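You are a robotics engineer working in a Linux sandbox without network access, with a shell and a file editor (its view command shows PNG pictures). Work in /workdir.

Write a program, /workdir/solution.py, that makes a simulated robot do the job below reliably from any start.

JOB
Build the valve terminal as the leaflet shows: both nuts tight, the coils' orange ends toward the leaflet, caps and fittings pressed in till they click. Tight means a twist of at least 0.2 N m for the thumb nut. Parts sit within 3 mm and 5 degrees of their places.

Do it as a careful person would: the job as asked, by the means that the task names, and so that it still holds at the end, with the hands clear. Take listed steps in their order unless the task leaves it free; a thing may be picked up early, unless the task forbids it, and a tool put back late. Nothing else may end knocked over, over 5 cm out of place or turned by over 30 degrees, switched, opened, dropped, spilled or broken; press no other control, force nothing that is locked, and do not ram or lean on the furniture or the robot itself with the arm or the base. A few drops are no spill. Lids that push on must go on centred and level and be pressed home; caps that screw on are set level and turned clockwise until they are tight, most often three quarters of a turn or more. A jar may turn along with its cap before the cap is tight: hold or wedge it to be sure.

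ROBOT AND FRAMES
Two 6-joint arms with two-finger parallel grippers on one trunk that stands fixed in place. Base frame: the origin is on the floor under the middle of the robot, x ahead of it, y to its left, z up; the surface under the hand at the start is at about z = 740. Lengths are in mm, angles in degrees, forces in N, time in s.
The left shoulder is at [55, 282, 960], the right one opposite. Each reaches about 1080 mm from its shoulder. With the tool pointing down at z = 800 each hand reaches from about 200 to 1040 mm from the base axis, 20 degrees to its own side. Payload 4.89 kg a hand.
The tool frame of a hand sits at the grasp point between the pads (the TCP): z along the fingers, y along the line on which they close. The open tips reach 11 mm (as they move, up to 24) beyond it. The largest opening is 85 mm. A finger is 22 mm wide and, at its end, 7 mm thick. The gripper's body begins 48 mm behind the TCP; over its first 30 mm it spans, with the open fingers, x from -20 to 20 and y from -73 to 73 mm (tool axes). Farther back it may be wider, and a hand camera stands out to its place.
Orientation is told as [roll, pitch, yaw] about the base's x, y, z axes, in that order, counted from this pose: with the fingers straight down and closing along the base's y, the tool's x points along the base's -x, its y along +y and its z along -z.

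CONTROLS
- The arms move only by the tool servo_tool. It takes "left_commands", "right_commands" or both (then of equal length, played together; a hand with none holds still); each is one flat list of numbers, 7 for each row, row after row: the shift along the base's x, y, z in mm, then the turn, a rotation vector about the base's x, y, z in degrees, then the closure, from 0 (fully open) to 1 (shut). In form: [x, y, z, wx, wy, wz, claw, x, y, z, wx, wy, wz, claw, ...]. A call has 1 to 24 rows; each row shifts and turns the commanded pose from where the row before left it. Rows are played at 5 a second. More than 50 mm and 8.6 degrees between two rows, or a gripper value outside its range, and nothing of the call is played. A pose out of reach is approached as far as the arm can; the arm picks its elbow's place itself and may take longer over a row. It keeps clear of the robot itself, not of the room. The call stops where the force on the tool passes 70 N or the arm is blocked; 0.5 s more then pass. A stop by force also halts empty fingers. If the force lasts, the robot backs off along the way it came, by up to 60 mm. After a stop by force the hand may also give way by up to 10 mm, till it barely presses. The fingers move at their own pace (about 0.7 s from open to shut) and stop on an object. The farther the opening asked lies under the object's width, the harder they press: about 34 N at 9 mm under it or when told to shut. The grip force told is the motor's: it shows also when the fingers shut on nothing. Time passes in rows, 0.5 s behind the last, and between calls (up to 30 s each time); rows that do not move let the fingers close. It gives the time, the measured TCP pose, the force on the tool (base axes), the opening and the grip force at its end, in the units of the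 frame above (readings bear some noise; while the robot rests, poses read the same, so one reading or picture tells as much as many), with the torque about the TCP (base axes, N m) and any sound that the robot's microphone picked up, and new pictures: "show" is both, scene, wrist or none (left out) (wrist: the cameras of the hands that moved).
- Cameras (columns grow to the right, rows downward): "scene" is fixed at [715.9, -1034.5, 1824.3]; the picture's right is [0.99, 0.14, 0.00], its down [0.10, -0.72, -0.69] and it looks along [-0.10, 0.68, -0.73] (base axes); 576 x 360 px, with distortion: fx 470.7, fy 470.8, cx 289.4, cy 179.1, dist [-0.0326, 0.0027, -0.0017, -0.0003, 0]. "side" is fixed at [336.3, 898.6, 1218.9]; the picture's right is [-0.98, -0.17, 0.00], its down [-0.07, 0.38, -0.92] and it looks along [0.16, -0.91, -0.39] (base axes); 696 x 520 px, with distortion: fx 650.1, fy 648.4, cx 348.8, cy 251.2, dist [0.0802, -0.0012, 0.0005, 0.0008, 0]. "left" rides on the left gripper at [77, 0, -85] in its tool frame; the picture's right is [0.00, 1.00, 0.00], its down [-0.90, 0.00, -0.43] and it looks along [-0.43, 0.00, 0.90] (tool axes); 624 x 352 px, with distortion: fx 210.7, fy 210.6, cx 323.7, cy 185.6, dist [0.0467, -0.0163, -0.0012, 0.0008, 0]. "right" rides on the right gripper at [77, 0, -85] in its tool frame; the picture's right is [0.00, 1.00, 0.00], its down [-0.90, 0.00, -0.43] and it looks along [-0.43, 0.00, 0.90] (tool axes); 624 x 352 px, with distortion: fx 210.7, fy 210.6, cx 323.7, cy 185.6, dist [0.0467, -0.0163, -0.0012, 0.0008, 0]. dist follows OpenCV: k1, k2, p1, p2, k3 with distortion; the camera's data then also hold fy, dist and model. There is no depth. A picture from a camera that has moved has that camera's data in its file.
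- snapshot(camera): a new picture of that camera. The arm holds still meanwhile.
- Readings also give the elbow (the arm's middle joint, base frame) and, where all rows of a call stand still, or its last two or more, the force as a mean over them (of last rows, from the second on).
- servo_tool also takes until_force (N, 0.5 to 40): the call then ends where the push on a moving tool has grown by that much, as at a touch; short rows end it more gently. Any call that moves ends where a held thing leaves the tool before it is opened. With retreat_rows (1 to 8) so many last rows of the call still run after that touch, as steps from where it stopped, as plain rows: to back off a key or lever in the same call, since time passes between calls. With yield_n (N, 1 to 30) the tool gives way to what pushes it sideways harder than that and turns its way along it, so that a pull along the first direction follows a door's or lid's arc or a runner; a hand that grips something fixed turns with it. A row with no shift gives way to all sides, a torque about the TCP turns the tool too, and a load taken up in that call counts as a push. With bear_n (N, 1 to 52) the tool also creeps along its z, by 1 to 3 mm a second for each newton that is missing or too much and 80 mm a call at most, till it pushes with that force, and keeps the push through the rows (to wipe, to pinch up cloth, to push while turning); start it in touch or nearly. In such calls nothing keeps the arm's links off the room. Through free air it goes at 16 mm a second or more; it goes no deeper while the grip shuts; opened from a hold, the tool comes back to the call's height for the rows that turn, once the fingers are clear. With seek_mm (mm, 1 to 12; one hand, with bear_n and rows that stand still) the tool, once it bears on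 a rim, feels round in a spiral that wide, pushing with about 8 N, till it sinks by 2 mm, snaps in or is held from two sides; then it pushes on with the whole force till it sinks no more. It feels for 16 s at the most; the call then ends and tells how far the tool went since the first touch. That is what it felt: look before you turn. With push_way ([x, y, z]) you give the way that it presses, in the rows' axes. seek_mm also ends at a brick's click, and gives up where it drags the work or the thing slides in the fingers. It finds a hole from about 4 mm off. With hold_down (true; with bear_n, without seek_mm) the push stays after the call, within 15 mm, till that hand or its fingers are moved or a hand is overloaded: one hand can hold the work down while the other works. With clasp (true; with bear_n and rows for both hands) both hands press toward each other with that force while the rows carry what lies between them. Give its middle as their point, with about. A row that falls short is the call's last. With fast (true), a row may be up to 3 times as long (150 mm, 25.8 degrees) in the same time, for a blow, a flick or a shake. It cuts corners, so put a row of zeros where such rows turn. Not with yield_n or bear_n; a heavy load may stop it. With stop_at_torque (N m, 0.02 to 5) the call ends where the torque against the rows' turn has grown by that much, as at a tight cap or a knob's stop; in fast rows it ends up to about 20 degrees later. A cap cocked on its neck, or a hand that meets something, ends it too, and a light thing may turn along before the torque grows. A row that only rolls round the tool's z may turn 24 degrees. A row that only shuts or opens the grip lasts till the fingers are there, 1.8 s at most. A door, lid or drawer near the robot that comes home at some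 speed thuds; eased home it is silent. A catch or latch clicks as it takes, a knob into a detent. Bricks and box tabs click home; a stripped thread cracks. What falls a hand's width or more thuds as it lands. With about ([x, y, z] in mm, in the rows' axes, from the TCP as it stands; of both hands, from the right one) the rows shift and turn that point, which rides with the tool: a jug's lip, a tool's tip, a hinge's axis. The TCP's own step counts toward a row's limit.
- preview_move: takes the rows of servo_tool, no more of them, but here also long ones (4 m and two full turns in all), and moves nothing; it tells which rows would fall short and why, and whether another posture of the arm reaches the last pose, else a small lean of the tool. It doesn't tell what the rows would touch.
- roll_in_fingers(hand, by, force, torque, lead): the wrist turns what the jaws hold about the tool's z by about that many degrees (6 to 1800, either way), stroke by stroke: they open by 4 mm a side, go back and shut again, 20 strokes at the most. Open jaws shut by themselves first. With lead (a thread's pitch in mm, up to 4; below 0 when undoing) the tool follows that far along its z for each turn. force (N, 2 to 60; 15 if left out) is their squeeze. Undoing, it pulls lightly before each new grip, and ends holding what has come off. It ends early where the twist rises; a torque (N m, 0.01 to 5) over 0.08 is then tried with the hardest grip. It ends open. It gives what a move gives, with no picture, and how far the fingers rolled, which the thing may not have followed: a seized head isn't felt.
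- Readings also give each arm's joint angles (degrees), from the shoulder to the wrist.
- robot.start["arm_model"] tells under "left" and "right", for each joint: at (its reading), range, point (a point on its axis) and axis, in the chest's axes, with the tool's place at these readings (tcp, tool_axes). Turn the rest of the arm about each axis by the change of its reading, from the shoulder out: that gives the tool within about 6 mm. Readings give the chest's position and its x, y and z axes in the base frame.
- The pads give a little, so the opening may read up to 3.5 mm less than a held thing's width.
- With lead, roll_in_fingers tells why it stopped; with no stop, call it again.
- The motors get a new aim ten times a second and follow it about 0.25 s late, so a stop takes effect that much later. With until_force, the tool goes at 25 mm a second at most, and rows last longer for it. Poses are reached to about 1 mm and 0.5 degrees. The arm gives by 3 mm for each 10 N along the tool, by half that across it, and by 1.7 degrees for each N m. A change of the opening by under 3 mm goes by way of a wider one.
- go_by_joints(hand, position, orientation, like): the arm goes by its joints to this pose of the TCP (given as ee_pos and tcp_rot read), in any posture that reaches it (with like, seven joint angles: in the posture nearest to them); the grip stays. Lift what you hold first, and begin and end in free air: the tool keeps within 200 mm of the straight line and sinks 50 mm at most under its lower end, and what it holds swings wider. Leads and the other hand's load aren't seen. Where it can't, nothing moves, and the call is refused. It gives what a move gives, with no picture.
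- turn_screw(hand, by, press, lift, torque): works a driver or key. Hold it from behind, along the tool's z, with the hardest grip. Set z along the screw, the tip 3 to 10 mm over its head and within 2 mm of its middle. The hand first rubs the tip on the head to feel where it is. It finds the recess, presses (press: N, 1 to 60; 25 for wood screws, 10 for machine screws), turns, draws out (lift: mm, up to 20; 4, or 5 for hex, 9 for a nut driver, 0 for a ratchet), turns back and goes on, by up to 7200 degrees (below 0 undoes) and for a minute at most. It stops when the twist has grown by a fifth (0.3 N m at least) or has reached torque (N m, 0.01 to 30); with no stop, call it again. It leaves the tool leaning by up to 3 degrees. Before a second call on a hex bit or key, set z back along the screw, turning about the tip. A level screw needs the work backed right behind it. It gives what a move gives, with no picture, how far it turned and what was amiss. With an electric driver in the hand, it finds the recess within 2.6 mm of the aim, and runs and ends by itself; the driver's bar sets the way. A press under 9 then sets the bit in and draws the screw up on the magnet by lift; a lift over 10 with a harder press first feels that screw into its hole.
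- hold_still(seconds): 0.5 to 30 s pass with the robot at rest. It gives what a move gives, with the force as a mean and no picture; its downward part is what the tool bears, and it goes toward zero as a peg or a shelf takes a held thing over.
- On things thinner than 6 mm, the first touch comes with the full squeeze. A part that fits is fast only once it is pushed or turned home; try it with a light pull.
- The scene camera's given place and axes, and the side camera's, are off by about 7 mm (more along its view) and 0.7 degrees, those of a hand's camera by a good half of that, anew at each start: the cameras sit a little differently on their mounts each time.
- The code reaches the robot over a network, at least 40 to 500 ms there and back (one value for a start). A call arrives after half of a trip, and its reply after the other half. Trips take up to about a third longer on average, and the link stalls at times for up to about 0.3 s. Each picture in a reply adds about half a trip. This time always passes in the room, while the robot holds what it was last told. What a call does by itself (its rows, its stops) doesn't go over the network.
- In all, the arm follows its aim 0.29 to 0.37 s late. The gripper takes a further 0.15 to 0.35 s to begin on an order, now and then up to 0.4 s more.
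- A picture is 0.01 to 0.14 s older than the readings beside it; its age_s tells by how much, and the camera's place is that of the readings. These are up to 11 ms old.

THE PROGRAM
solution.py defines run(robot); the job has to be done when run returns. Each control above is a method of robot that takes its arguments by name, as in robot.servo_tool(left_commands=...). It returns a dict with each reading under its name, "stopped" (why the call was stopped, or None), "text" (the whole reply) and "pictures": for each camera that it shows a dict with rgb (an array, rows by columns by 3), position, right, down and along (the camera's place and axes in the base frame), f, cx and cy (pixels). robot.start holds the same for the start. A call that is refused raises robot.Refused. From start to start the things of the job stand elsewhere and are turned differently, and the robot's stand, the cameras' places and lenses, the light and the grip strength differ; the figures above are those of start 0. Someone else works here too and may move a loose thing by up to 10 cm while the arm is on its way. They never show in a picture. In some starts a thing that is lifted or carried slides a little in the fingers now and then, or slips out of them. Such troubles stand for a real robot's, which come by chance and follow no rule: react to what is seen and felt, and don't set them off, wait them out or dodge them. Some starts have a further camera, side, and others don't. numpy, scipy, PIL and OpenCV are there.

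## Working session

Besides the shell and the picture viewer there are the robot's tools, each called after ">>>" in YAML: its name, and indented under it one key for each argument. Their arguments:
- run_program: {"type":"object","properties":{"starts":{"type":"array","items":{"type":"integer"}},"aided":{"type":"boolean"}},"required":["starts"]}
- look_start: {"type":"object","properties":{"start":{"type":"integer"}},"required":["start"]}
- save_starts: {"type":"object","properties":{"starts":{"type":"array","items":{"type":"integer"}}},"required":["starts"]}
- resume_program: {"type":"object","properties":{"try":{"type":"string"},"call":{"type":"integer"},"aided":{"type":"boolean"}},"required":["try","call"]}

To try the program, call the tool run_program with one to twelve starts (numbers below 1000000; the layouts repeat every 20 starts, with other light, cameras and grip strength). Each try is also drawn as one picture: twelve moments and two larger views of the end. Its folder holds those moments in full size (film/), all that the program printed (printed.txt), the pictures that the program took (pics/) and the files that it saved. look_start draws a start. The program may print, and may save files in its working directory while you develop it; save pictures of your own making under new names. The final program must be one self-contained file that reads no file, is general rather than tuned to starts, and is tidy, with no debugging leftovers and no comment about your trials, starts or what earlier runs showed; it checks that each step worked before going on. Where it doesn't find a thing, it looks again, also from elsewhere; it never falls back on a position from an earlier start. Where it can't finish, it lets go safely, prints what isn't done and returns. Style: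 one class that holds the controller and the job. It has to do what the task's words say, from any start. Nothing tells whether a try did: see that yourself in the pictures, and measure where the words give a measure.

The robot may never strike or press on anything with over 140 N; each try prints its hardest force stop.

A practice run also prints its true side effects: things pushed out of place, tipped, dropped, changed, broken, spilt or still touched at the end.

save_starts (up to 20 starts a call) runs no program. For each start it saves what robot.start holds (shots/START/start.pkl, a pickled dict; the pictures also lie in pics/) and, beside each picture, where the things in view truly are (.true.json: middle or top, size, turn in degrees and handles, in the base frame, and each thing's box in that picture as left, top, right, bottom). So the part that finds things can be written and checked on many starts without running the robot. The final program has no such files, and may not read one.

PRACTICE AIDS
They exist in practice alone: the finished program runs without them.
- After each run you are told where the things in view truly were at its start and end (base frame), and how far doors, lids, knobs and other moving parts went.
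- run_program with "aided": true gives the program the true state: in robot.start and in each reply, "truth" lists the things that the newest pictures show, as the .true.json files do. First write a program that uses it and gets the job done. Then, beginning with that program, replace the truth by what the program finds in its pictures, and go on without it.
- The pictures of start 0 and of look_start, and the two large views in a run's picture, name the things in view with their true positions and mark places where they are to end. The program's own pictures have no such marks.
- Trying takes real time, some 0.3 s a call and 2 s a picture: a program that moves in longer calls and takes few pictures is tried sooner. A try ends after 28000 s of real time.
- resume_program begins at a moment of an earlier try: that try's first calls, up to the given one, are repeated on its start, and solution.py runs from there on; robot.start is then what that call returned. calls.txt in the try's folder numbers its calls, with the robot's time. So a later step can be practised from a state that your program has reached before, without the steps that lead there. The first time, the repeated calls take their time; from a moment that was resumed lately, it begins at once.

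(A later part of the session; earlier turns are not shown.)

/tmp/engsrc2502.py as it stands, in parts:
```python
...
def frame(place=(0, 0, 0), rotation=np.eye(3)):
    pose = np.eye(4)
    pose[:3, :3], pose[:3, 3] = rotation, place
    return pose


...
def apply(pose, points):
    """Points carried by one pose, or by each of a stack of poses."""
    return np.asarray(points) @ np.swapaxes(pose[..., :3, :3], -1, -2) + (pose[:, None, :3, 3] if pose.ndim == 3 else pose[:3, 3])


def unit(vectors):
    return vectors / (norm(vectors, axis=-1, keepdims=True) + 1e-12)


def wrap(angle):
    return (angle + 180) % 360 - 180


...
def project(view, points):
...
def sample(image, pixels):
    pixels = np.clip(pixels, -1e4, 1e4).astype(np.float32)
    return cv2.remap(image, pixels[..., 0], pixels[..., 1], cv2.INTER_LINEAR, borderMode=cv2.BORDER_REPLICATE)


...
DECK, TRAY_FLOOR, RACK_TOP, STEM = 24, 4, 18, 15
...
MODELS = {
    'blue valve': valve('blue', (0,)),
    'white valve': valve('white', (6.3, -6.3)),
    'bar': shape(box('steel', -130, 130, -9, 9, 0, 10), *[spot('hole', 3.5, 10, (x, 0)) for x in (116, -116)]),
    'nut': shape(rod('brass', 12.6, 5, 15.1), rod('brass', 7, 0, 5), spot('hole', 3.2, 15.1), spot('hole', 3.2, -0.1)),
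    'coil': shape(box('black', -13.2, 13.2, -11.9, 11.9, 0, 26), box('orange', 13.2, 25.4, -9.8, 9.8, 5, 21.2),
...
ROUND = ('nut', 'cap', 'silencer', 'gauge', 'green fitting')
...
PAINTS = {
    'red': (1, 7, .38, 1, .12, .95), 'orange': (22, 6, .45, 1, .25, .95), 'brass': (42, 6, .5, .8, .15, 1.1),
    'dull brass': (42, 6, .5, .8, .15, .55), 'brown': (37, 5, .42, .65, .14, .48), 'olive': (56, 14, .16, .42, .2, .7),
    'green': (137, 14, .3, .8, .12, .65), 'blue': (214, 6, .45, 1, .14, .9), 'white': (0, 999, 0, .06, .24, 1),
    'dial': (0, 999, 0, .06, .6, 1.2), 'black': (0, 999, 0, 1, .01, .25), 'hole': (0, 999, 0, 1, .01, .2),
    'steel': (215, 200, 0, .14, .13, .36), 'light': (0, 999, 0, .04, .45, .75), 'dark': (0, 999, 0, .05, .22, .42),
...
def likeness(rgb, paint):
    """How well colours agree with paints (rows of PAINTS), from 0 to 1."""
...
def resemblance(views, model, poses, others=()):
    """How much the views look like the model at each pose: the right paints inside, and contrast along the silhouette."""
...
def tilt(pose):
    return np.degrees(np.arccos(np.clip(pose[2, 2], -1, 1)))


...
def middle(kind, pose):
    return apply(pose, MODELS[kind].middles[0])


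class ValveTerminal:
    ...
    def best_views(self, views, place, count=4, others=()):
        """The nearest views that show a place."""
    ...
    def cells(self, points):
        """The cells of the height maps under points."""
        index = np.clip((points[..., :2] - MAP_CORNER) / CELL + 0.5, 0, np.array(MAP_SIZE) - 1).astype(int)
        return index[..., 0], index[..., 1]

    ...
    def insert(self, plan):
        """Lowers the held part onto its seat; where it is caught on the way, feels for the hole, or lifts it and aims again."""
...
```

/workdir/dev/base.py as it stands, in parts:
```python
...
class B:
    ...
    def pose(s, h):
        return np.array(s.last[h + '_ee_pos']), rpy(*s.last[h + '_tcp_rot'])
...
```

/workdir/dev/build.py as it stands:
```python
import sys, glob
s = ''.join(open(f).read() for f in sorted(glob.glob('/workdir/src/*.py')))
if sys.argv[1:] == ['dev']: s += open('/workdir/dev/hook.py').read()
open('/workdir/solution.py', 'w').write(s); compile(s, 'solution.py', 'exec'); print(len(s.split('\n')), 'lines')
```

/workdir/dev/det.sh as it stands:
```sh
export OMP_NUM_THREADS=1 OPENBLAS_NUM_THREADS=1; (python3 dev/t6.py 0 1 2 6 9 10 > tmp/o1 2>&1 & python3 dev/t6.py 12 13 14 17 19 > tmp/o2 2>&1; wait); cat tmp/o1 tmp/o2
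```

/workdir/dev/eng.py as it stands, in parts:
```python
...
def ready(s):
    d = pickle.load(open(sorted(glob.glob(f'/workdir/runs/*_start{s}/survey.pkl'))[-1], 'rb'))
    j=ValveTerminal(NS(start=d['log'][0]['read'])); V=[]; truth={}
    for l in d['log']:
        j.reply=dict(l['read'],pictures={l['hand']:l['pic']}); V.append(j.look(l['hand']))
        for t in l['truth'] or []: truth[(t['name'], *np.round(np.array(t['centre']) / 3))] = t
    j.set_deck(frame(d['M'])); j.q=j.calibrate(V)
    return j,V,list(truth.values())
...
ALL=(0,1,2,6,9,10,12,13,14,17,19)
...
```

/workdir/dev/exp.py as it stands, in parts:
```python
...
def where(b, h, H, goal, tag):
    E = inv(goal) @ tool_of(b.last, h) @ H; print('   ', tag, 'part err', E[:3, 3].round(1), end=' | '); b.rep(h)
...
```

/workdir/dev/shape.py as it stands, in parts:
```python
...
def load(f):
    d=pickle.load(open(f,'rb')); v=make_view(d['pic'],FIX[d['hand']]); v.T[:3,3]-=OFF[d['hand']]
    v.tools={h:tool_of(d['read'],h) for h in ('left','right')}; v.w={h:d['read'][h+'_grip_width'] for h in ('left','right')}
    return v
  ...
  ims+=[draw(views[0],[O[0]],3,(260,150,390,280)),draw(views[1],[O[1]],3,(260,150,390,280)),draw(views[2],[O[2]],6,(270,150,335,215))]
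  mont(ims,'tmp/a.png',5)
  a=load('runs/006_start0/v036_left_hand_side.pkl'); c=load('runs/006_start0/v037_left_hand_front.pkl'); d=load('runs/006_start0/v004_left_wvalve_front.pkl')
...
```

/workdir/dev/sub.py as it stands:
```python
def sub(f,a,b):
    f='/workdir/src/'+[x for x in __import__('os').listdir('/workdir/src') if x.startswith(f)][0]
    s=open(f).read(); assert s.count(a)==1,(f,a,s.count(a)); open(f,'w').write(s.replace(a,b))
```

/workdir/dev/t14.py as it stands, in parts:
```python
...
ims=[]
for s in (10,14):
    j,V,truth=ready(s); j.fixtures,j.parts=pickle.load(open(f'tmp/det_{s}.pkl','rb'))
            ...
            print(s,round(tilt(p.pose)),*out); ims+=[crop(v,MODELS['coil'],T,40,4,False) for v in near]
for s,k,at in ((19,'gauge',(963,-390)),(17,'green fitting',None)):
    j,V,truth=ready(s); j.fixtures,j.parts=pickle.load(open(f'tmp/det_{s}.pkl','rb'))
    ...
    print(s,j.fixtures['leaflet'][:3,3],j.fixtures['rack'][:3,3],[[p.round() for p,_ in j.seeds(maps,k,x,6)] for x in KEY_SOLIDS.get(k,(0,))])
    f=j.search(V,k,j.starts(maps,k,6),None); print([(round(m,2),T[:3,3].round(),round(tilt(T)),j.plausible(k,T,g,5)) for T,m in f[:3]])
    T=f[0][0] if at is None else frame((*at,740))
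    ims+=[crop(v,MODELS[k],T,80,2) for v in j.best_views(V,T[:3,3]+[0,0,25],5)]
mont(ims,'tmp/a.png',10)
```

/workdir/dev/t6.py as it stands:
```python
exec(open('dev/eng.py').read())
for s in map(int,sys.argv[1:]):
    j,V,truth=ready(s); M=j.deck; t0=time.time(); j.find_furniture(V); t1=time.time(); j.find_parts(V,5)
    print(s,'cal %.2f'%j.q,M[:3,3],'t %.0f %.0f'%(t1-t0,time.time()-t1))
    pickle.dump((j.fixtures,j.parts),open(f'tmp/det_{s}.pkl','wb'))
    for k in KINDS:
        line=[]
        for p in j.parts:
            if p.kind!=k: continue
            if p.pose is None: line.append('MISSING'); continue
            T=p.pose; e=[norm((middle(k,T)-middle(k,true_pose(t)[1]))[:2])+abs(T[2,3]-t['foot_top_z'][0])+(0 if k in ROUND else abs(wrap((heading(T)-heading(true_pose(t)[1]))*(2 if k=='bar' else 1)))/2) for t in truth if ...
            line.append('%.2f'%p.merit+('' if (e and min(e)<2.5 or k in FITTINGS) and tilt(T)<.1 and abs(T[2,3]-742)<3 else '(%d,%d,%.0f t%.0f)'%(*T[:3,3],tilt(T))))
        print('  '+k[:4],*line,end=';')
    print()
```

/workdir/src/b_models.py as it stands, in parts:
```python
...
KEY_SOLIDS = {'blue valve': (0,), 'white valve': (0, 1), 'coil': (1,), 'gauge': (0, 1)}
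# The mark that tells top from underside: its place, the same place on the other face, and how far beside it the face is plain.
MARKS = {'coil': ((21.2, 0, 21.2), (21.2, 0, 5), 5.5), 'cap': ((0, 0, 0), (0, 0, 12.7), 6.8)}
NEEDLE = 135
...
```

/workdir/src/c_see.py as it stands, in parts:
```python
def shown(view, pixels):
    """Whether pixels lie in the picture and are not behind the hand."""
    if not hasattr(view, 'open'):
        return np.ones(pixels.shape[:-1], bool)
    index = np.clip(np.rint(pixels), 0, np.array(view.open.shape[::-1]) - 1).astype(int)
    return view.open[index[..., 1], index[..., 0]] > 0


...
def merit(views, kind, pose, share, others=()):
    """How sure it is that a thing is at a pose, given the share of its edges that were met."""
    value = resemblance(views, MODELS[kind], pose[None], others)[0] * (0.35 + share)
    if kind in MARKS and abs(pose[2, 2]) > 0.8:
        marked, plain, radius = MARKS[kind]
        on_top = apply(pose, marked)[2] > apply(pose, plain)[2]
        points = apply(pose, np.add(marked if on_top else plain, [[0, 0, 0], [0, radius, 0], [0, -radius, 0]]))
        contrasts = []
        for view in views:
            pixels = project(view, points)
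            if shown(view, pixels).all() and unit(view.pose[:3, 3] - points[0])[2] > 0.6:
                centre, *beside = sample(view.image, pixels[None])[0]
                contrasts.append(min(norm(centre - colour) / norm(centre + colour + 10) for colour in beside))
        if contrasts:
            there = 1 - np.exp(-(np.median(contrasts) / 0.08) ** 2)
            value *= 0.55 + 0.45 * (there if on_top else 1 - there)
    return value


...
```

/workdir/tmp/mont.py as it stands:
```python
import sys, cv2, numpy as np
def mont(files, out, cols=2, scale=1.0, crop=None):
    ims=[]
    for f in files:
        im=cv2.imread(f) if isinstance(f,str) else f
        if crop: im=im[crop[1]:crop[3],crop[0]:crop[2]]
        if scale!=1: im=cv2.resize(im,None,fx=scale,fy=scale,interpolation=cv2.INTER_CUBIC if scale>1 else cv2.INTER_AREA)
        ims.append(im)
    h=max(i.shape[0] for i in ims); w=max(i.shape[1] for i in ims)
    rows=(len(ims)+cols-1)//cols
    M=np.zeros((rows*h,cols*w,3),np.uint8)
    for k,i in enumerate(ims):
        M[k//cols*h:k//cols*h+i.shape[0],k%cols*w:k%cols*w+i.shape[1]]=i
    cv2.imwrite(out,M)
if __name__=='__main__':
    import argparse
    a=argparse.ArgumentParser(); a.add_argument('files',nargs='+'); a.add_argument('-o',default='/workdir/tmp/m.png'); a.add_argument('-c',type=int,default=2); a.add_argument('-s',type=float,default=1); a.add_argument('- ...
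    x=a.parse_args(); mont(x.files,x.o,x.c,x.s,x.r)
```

View /workdir/tmp/a.png

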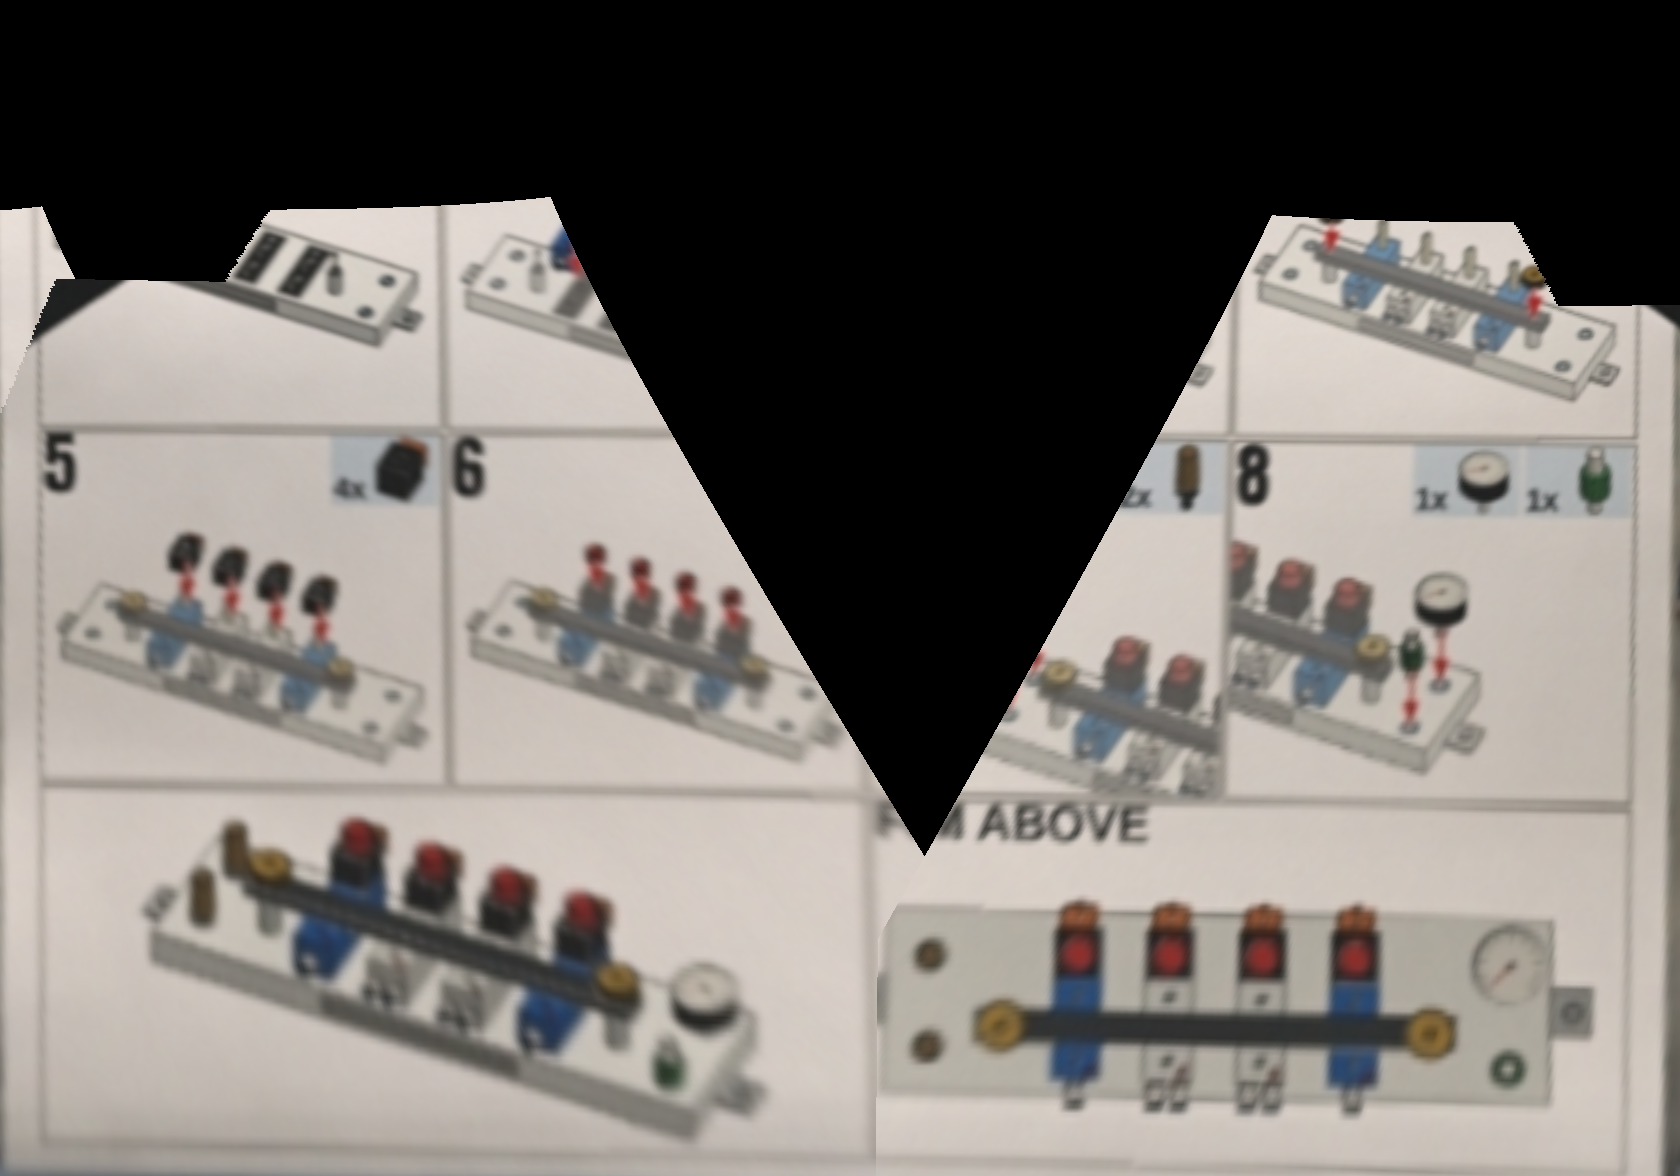

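```bash
cd /workdir; python3 - <<'EOF'
import sys; sys.path.insert(0,'dev')
from sub import sub
sub('b_','''its place, the same place on the other face, and how far beside it the face is plain.
MARKS = {'coil': ((21.2, 0, 21.2), (21.2, 0, 5), 5.5), 'cap': ((0, 0, 0), (0, 0, 12.7), 6.8)}''','''its place, the same place on the other face, how far beside it the face is plain,
# and from how far it can be made out.
MARKS = {'coil': ((21.2, 0, 21.2), (21.2, 0, 5), 5.5, 250), 'cap': ((0, 0, 0), (0, 0, 12.7), 6.8, 400)}''')
s=open('src/c_see.py').read(); a=s.index("        marked, plain, radius = MARKS"); b=s.index("    return value\n")
s=s[:a]+'''        marked, plain, radius, limit = MARKS[kind]
        on_top = apply(pose, marked)[2] > apply(pose, plain)[2]
        points = apply(pose, np.add(marked if on_top else plain, [[0, 0, 0], [0, radius, 0], [0, -radius, 0]]))
        contrasts = []
        for view in views:
            pixels, towards = project(view, points), view.pose[:3, 3] - points[0]
            if shown(view, pixels).all() and norm(towards) < limit * unit(towards)[2]:
                centre, *beside = sample(view.image, pixels[None])[0]
                contrasts.append(min(norm(centre - colour) / norm(centre + colour + 10) for colour in beside))
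        there = 1 - np.exp(-(np.mean(contrasts or [0]) / 0.08) ** 2)
        value *= 0.5 + 0.5 * ((there if on_top else 1 - there) if contrasts else pose[2, 2] > 0)
'''+s[b:]
open('src/c_see.py','w').write(s)
s=open('dev/t14.py').read(); a=s.index('for s in (10'); b=s.index("for s,k,at"); open('dev/t14.py','w').write((s[:a]+s[b:]).replace(',None); print',',g); print').replace("T=f[0][0] if","T=f[0][0] if").replace("mont(ims,'tmp/a.png',10)","mont(ims,'tmp/a.png',5)").replace('80,2','80,4'))
EOF
python3 dev/t14.py | sed 's/array//g'
```

```text
19 [ 847.85 -110.58  739.88] [ 772.91 -415.64  739.85] [[([ 680., -590.,  788.]), ([ 455., -215.,  747.]), ([ 673., -428.,  756.]), ([ 488., -398.,  747.]), ([288., -58., 778.]), ([798., 247., 747.])], [([ 625., -218.,  767.]), ([625.,  -3., 767.]), ([855.,  82., 788.]), ([ 595., -270.,  767.]), ([ 628., -240.,  767.]), ([565.,  -5., 767.])]]
[(0.25, ([ 637., -412.,  759.]), 90, True), (0.22, ([ 637., -418.,  760.]), 90, True), (0.22, ([ 645., -577.,  785.]), 90, True)]
17 [ 856.04 -100.2   739.82] [ 772.74 -415.24  739.81] [[([ 620., -518.,  756.])]]
[(0.27, ([ 619., -518.,  740.]), 0, True), (0.27, ([ 619., -518.,  740.]), 0, True)]
```

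View /workdir/tmp/a.png

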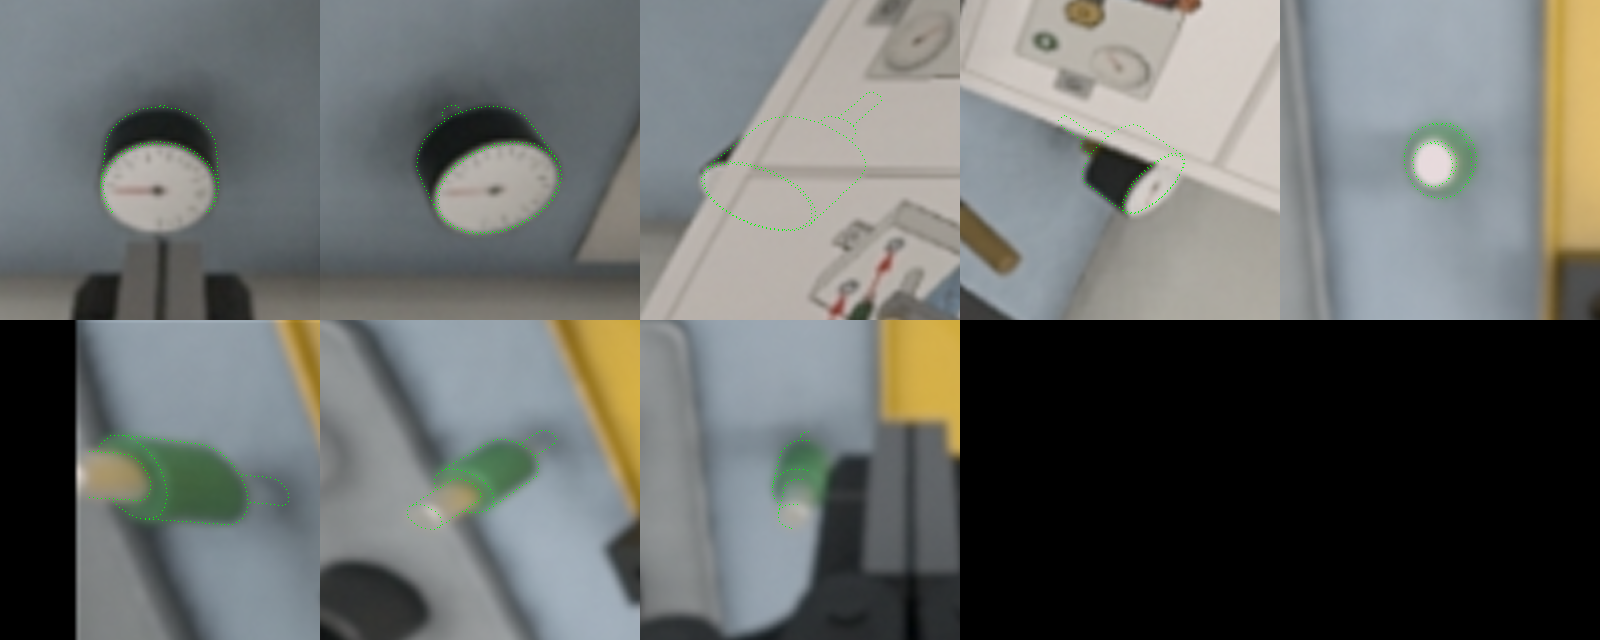

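```bash
cd /workdir; cat > dev/t15.py <<'EOF'
exec(open('dev/eng.py').read())
# colour statistics of painted faces at found poses
C={}
for s in ALL:
    j,V,truth=ready(s); j.fixtures,j.parts=pickle.load(open(f'tmp/det_{s}.pkl','rb'))
    items=[(p.kind,p.pose) for p in j.parts if p.pose is not None and tilt(p.pose)<1]+{19:[('gauge',frame((963,-390,740)))],17:[('green fitting',frame((619,-518,740)))]}.get(s,[])
    for k,T in items:
        m=MODELS[k]; resemblance(V[:1],m,T[None]); sh=m.stencils
        for v in j.best_views(V,middle(k,T),3,[(MODELS['leaflet'],j.fixtures['leaflet'])]):
            i=((v.pose[:3,3]-middle(k,T))@T[:3,:3]@sh.directions.T).argmax(); px=project(v,apply(T,sh.places[i][:48])); hsv=cv2.cvtColor(sample(v.image,px[None]),cv2.COLOR_RGB2HSV)[0]/[1,1,255]; ok=shown(v,px)
            for name,pa in PAINTS.items():
                sel=ok&(abs(sh.paints[i][:48]-np.float32(pa)).max(1)<1e-4)
                if sel.sum()>4: C.setdefault((k,name),{}).setdefault(s,[]).append(np.c_[hsv[sel],likeness(sample(v.image,px[None]),pa)[0][sel]])
for (k,name),d in C.items():
    A=np.vstack(sum(d.values(),[])); pa=PAINTS[name]; A[:,0]=wrap(A[:,0]-pa[0])+pa[0]
    print(k,name,pa,'h',np.percentile(A[:,0],[10,50,90]).round(),'s',np.percentile(A[:,1],[10,50,90]),'v',np.percentile(A[:,2],[5,50,95]),'like',np.array([np.vstack(x)[:,3].mean() for x in d.values()]).round(1))
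for key,s in ((('gauge','dial'),19),(('green fitting','green'),17)): print(key,[np.median(x,0) for x in C[key][s]])
EOF
OMP_NUM_THREADS=2 python3 dev/t15.py | sed 's/array//g; s/  */ /g'
```

```text
blue valve olive (56, 14, 0.16, 0.42, 0.2, 0.7) h [ 53. 200. 214.] s [0.12 0.24 0.63] v [0.26 0.42 0.8 ] like [0.3 0.4 0.1 0.1 0.4 0.1 0.1 0.3 0.1 0.1]
blue valve blue (214, 6, 0.45, 1, 0.14, 0.9) h [212. 214. 217.] s [0.45 0.67 0.76] v [0.24 0.56 0.75] like [0.9 1. 0.9 1. 0.9 0.9 0.8 0.8 0.8 0.9 0.9]
blue valve hole (0, 999, 0, 1, 0.01, 0.2) h [-156. -144. -142.] s [0.59 0.76 0.97] v [0.2 0.29 0.6 ] like [0.1 0.2 0.2 0.5 0. 0.6]
white valve olive (56, 14, 0.16, 0.42, 0.2, 0.7) h [49. 57. 81.] s [0.07 0.2 0.28] v [0.31 0.43 0.64] like [0.6 0.6 0.7 0.5 0.7 0.8 0.8 0.5 0.8 0.7 0.8]
white valve white (0, 999, 0, 0.06, 0.24, 1) h [-159. 19. 56.] s [0.01 0.03 0.08] v [0.27 0.68 0.89] like [1. 1. 1. 0.8 1. 0.9 1. 0.9 0.9 1. 0.9]
bar steel (215, 200, 0, 0.14, 0.13, 0.36) h [206. 216. 225.] s [0.06 0.09 0.14] v [0.17 0.27 0.37] like [1. 1. 1. 0.9 1. 1. 1. 1. 1. 1. 1. ]
nut brass (42, 6, 0.5, 0.8, 0.15, 1.1) h [41. 42. 47.] s [0.39 0.7 0.77] v [0.26 0.47 0.89] like [0.9 0.9 0.8 0.8 0.7 0.7 0.9 0.8 0.9 0.6 0.9]
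nut hole (0, 999, 0, 1, 0.01, 0.2) h [34. 40. 43.] s [0.76 0.92 1. ] v [0.15 0.24 0.43] like [0.7 0.4 0.8 0.6 0.8 0.4 0.2 0.7 0.1 0.7]
coil orange (22, 6, 0.45, 1, 0.25, 0.95) h [18. 22. 24.] s [0.36 0.67 0.79] v [0.27 0.57 0.79] like [0.8 0.9 0.8 0.7 0.8 0.8 0.8 0.8 0.8 0.8 0.9]
coil black (0, 999, 0, 1, 0.01, 0.25) h [-163. 22. 134.] s [0.02 0.08 0.48] v [0.07 0.15 0.28] like [0.9 1. 1. 0.9 1. 1. 1. 1. 1. 0.9 1. ]
coil hole (0, 999, 0, 1, 0.01, 0.2) h [-160. 39. 162.] s [0.03 0.18 0.5 ] v [0.01 0.04 0.14] like [0.9 1. 1. 1. 1. 1. 0.9 1. 1. 1. 0.9]
cap red (1, 7, 0.38, 1, 0.12, 0.95) h [-5. 1. 2.] s [0.36 0.61 0.7 ] v [0.24 0.57 0.75] like [0.9 0.9 0.9 0.9 0.9 0.9 0.9 0.8 0.8 0.8 0.9]
silencer brown (37, 5, 0.42, 0.65, 0.14, 0.48) h [35. 38. 42.] s [0.15 0.5 0.6 ] v [0.21 0.3 0.45] like [0.7 0.7 0.8 0.5 0.7 0.6 0.8 0.7 0.8 0.5 0.7]
silencer black (0, 999, 0, 1, 0.01, 0.25) h [-166. -152. 112.] s [0.05 0.16 0.3 ] v [0.06 0.13 0.56] like [1. 0.9 0.8 0.7 1. 0.9 0.7 0.9 1. 0.9 0.9]
gauge dial (0, 999, 0, 0.06, 0.6, 1.2) h [-0. 25. 38.] s [0.02 0.04 0.08] v [0.54 0.72 0.87] like [0.9 0.9 0.9 1. 1. 1. 0.9 0.9 0.9 1. 0.7]
gauge black (0, 999, 0, 1, 0.01, 0.25) h [-170. 42. 157.] s [0.03 0.12 0.23] v [0.08 0.13 0.54] like [0.8 0.9 0.9 0.9 0.7 0.8 0.9 0.9 0.8 0.7 0.7]
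green fitting green (137, 14, 0.3, 0.8, 0.12, 0.65) h [129. 137. 156.] s [0.22 0.39 0.48] v [0.24 0.33 0.49] like [0.8 0.7 0.8 0.8 0.8 0.7 0.7 0.7 0.8 0.5 0.7]
white valve hole (0, 999, 0, 1, 0.01, 0.2) h [-151. 43. 150.] s [0.02 0.04 0.08] v [0.27 0.44 0.54] like [0. 0. 0.1 0. 0. ]
gauge brass (42, 6, 0.5, 0.8, 0.15, 1.1) h [38. 40. 55.] s [0.16 0.49 0.72] v [0.17 0.24 0.67] like [0.9 0.9 0. ]
coil dial (0, 999, 0, 0.06, 0.6, 1.2) h [18. 19. 19.] s [0.15 0.2 0.31] v [0.73 0.8 0.81] like [0.]
('gauge', 'dial') [([34.25, 0.08, 0.61, 0.91]), ([36.31, 0.08, 0.59, 0.84]), ([29.13, 0.08, 0.68, 0.93])]
('green fitting', 'green') [([140.24, 0.22, 0.49, 0.1 ]), ([126.82, 0.43, 0.32, 0.72]), ([130.71, 0.37, 0.4 , 0.79])]
```

```bash
cd /workdir; python3 - <<'EOF'
import sys; sys.path.insert(0,'dev')
from sub import sub
sub('b_',"'dial': (0, 999, 0, .06, .6, 1.2)","'dial': (0, 999, 0, .09, .52, 1.2)")
sub('b_',"'green': (137, 14, .3, .8, .12, .65)","'green': (137, 14, .22, .8, .12, .65)")
sub('b_',"'brown': (37, 5, .42, .65, .14, .48)","'brown': (37, 5, .35, .65, .14, .5)")
sub('b_',"'white': (0, 999, 0, .06, .24, 1)","'white': (0, 999, 0, .07, .24, 1)")
sub('b_',"'brass': (42, 6, .5, .8, .15, 1.1)","'brass': (44, 7, .42, .8, .15, 1.1)")
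sub('e_',"            free = ground[self.cells(points)] < points[..., 2] + 4\n","            under = ground[self.cells(points)] - self.table\n            free = under < height + np.where(under < DECK - 2, 4, -5)\n")
sub('e_',"            beyond = np.maximum(abs(x) - length / 2, abs(y) - width / 2)\n","            beyond = np.hypot(x, y) - width / 2 if kind in ROUND else np.maximum(abs(x) - length / 2, abs(y) - width / 2)\n")
sub('e_',"sum(part.kind == kind for part in self.parts) + spare)","sum(part.kind == kind for part in self.parts) + spare * (2 if kind == 'gauge' else 1))")
EOF
sh dev/det.sh | sed 's/; /;/g'
```

```text
0 cal 0.80 [548.05 -59.99 763.63] t 5 25
  blue 0.72 0.52(517,395,740 t0); whit 0.65 0.59; bar 0.77; nut 0.80 0.73; coil 0.78 0.75 0.71 0.67; cap 0.96 0.90 0.86 0.85; sile 0.77 0.57; gaug 0.66; gree 0.63;
1 cal 0.81 [547.93 -59.92 763.85] t 4 24
  blue 0.77 0.73; whit 0.62 0.49; bar 0.79; nut 0.74 0.73; coil 0.73 0.69 0.65 0.62; cap 0.95 0.95 0.93 0.93; sile 0.71 0.67(704,-286,743 t71); gaug 0.61; gree 0.64;
2 cal 0.81 [ 647.95 -160.12  763.67] t 4 27
  blue 0.65 0.41(682,324,740 t0); whit 0.70 0.61; bar 0.78; nut 0.77 0.62; coil 0.84 0.77 0.69(628,-369,742 t10) 0.65; cap 0.80 0.79 0.78 0.77; sile 0.79 0.73; gaug 0.54; gree 0.65;
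6 cal 0.75 [597.87 -60.15 764.  ] t 3 29
  blue 0.67 0.62; whit 0.61 0.41; bar 0.78; nut 0.67 0.66; coil 0.70 0.69 0.62 0.59; cap 0.77 0.76 0.66 0.61; sile 0.62 0.59; gaug 0.67; gree 0.58;
9 cal 0.84 [ 647.77 -159.81  763.63] t 4 30
  blue 0.55(834,143,744 t0) 0.33(990,100,753 t90); whit 0.74 0.65; bar 0.82; nut 0.69 0.65; coil 0.75 0.68 0.66 0.59; cap 0.89 0.80 0.78(793,-99,743 t2) 0.74; sile 0.70 0.60; gaug 0.63; gree 0.63;
10 cal 0.85 [ 598.05 -110.04  764.05] t 4 29
  blue 0.75 0.70; whit 0.56 0.54; bar 0.79; nut 0.74 0.57; coil 0.75 0.68 0.67 0.63; cap 0.93 0.81 0.81 0.77; sile 0.71 0.55; gaug 0.63; gree 0.58;
12 cal 0.82 [597.81 -60.05 763.47] t 5 29
  blue 0.67 0.44(549,383,739 t0); whit 0.65 0.63; bar 0.77; nut 0.82 0.79; coil 0.68 0.66 0.65 0.60; cap 0.96 0.89 0.82 0.80; sile 0.64(501,-237,747 t90) 0.64; gaug 0.69; gree 0.57;
13 cal 0.74 [648.   -59.82 763.55] t 4 26
  blue 0.61 0.47; whit 0.61 0.58; bar 0.74; nut 0.65 0.65; coil 0.73 0.72 0.70 0.56; cap 0.78 0.71 0.71 0.66; sile 0.74 0.55; gaug 0.53; gree 0.55;
14 cal 0.83 [598.02  -9.95 763.9 ] t 3 24
  blue 0.75 0.63; whit 0.63 0.60; bar 0.78; nut 0.68 0.65; coil 0.77 0.67 0.63 0.61; cap 0.95 0.83 0.79 0.72; sile 0.74 0.73; gaug 0.63; gree 0.62;
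17 cal 0.76 [ 597.8  -110.14  763.81] t 4 29
  blue 0.68 0.43(722,319,740 t0); whit 0.74 0.64; bar 0.80; nut 0.68(730,-83,744 t5) 0.57; coil 0.69 0.65 0.64 0.57; cap 0.77 0.77 0.74 0.72; sile 0.56 0.52; gaug 0.57; gree 0.38;
19 cal 0.84 [ 597.7  -110.22  763.85] t 4 31
  blue 0.69 0.47(656,331,740 t0); whit 0.75 0.65; bar 0.81; nut 0.74 0.66(797,-300,742 t18); coil 0.79 0.78 0.76 0.74; cap 0.98 0.94 0.88 0.86; sile 0.80 0.58(616,-299,744 t73); gaug 0.67; gree 0.64;
```

```bash
cd /workdir; python3 dev/build.py dev
```

```text
1506 lines
```

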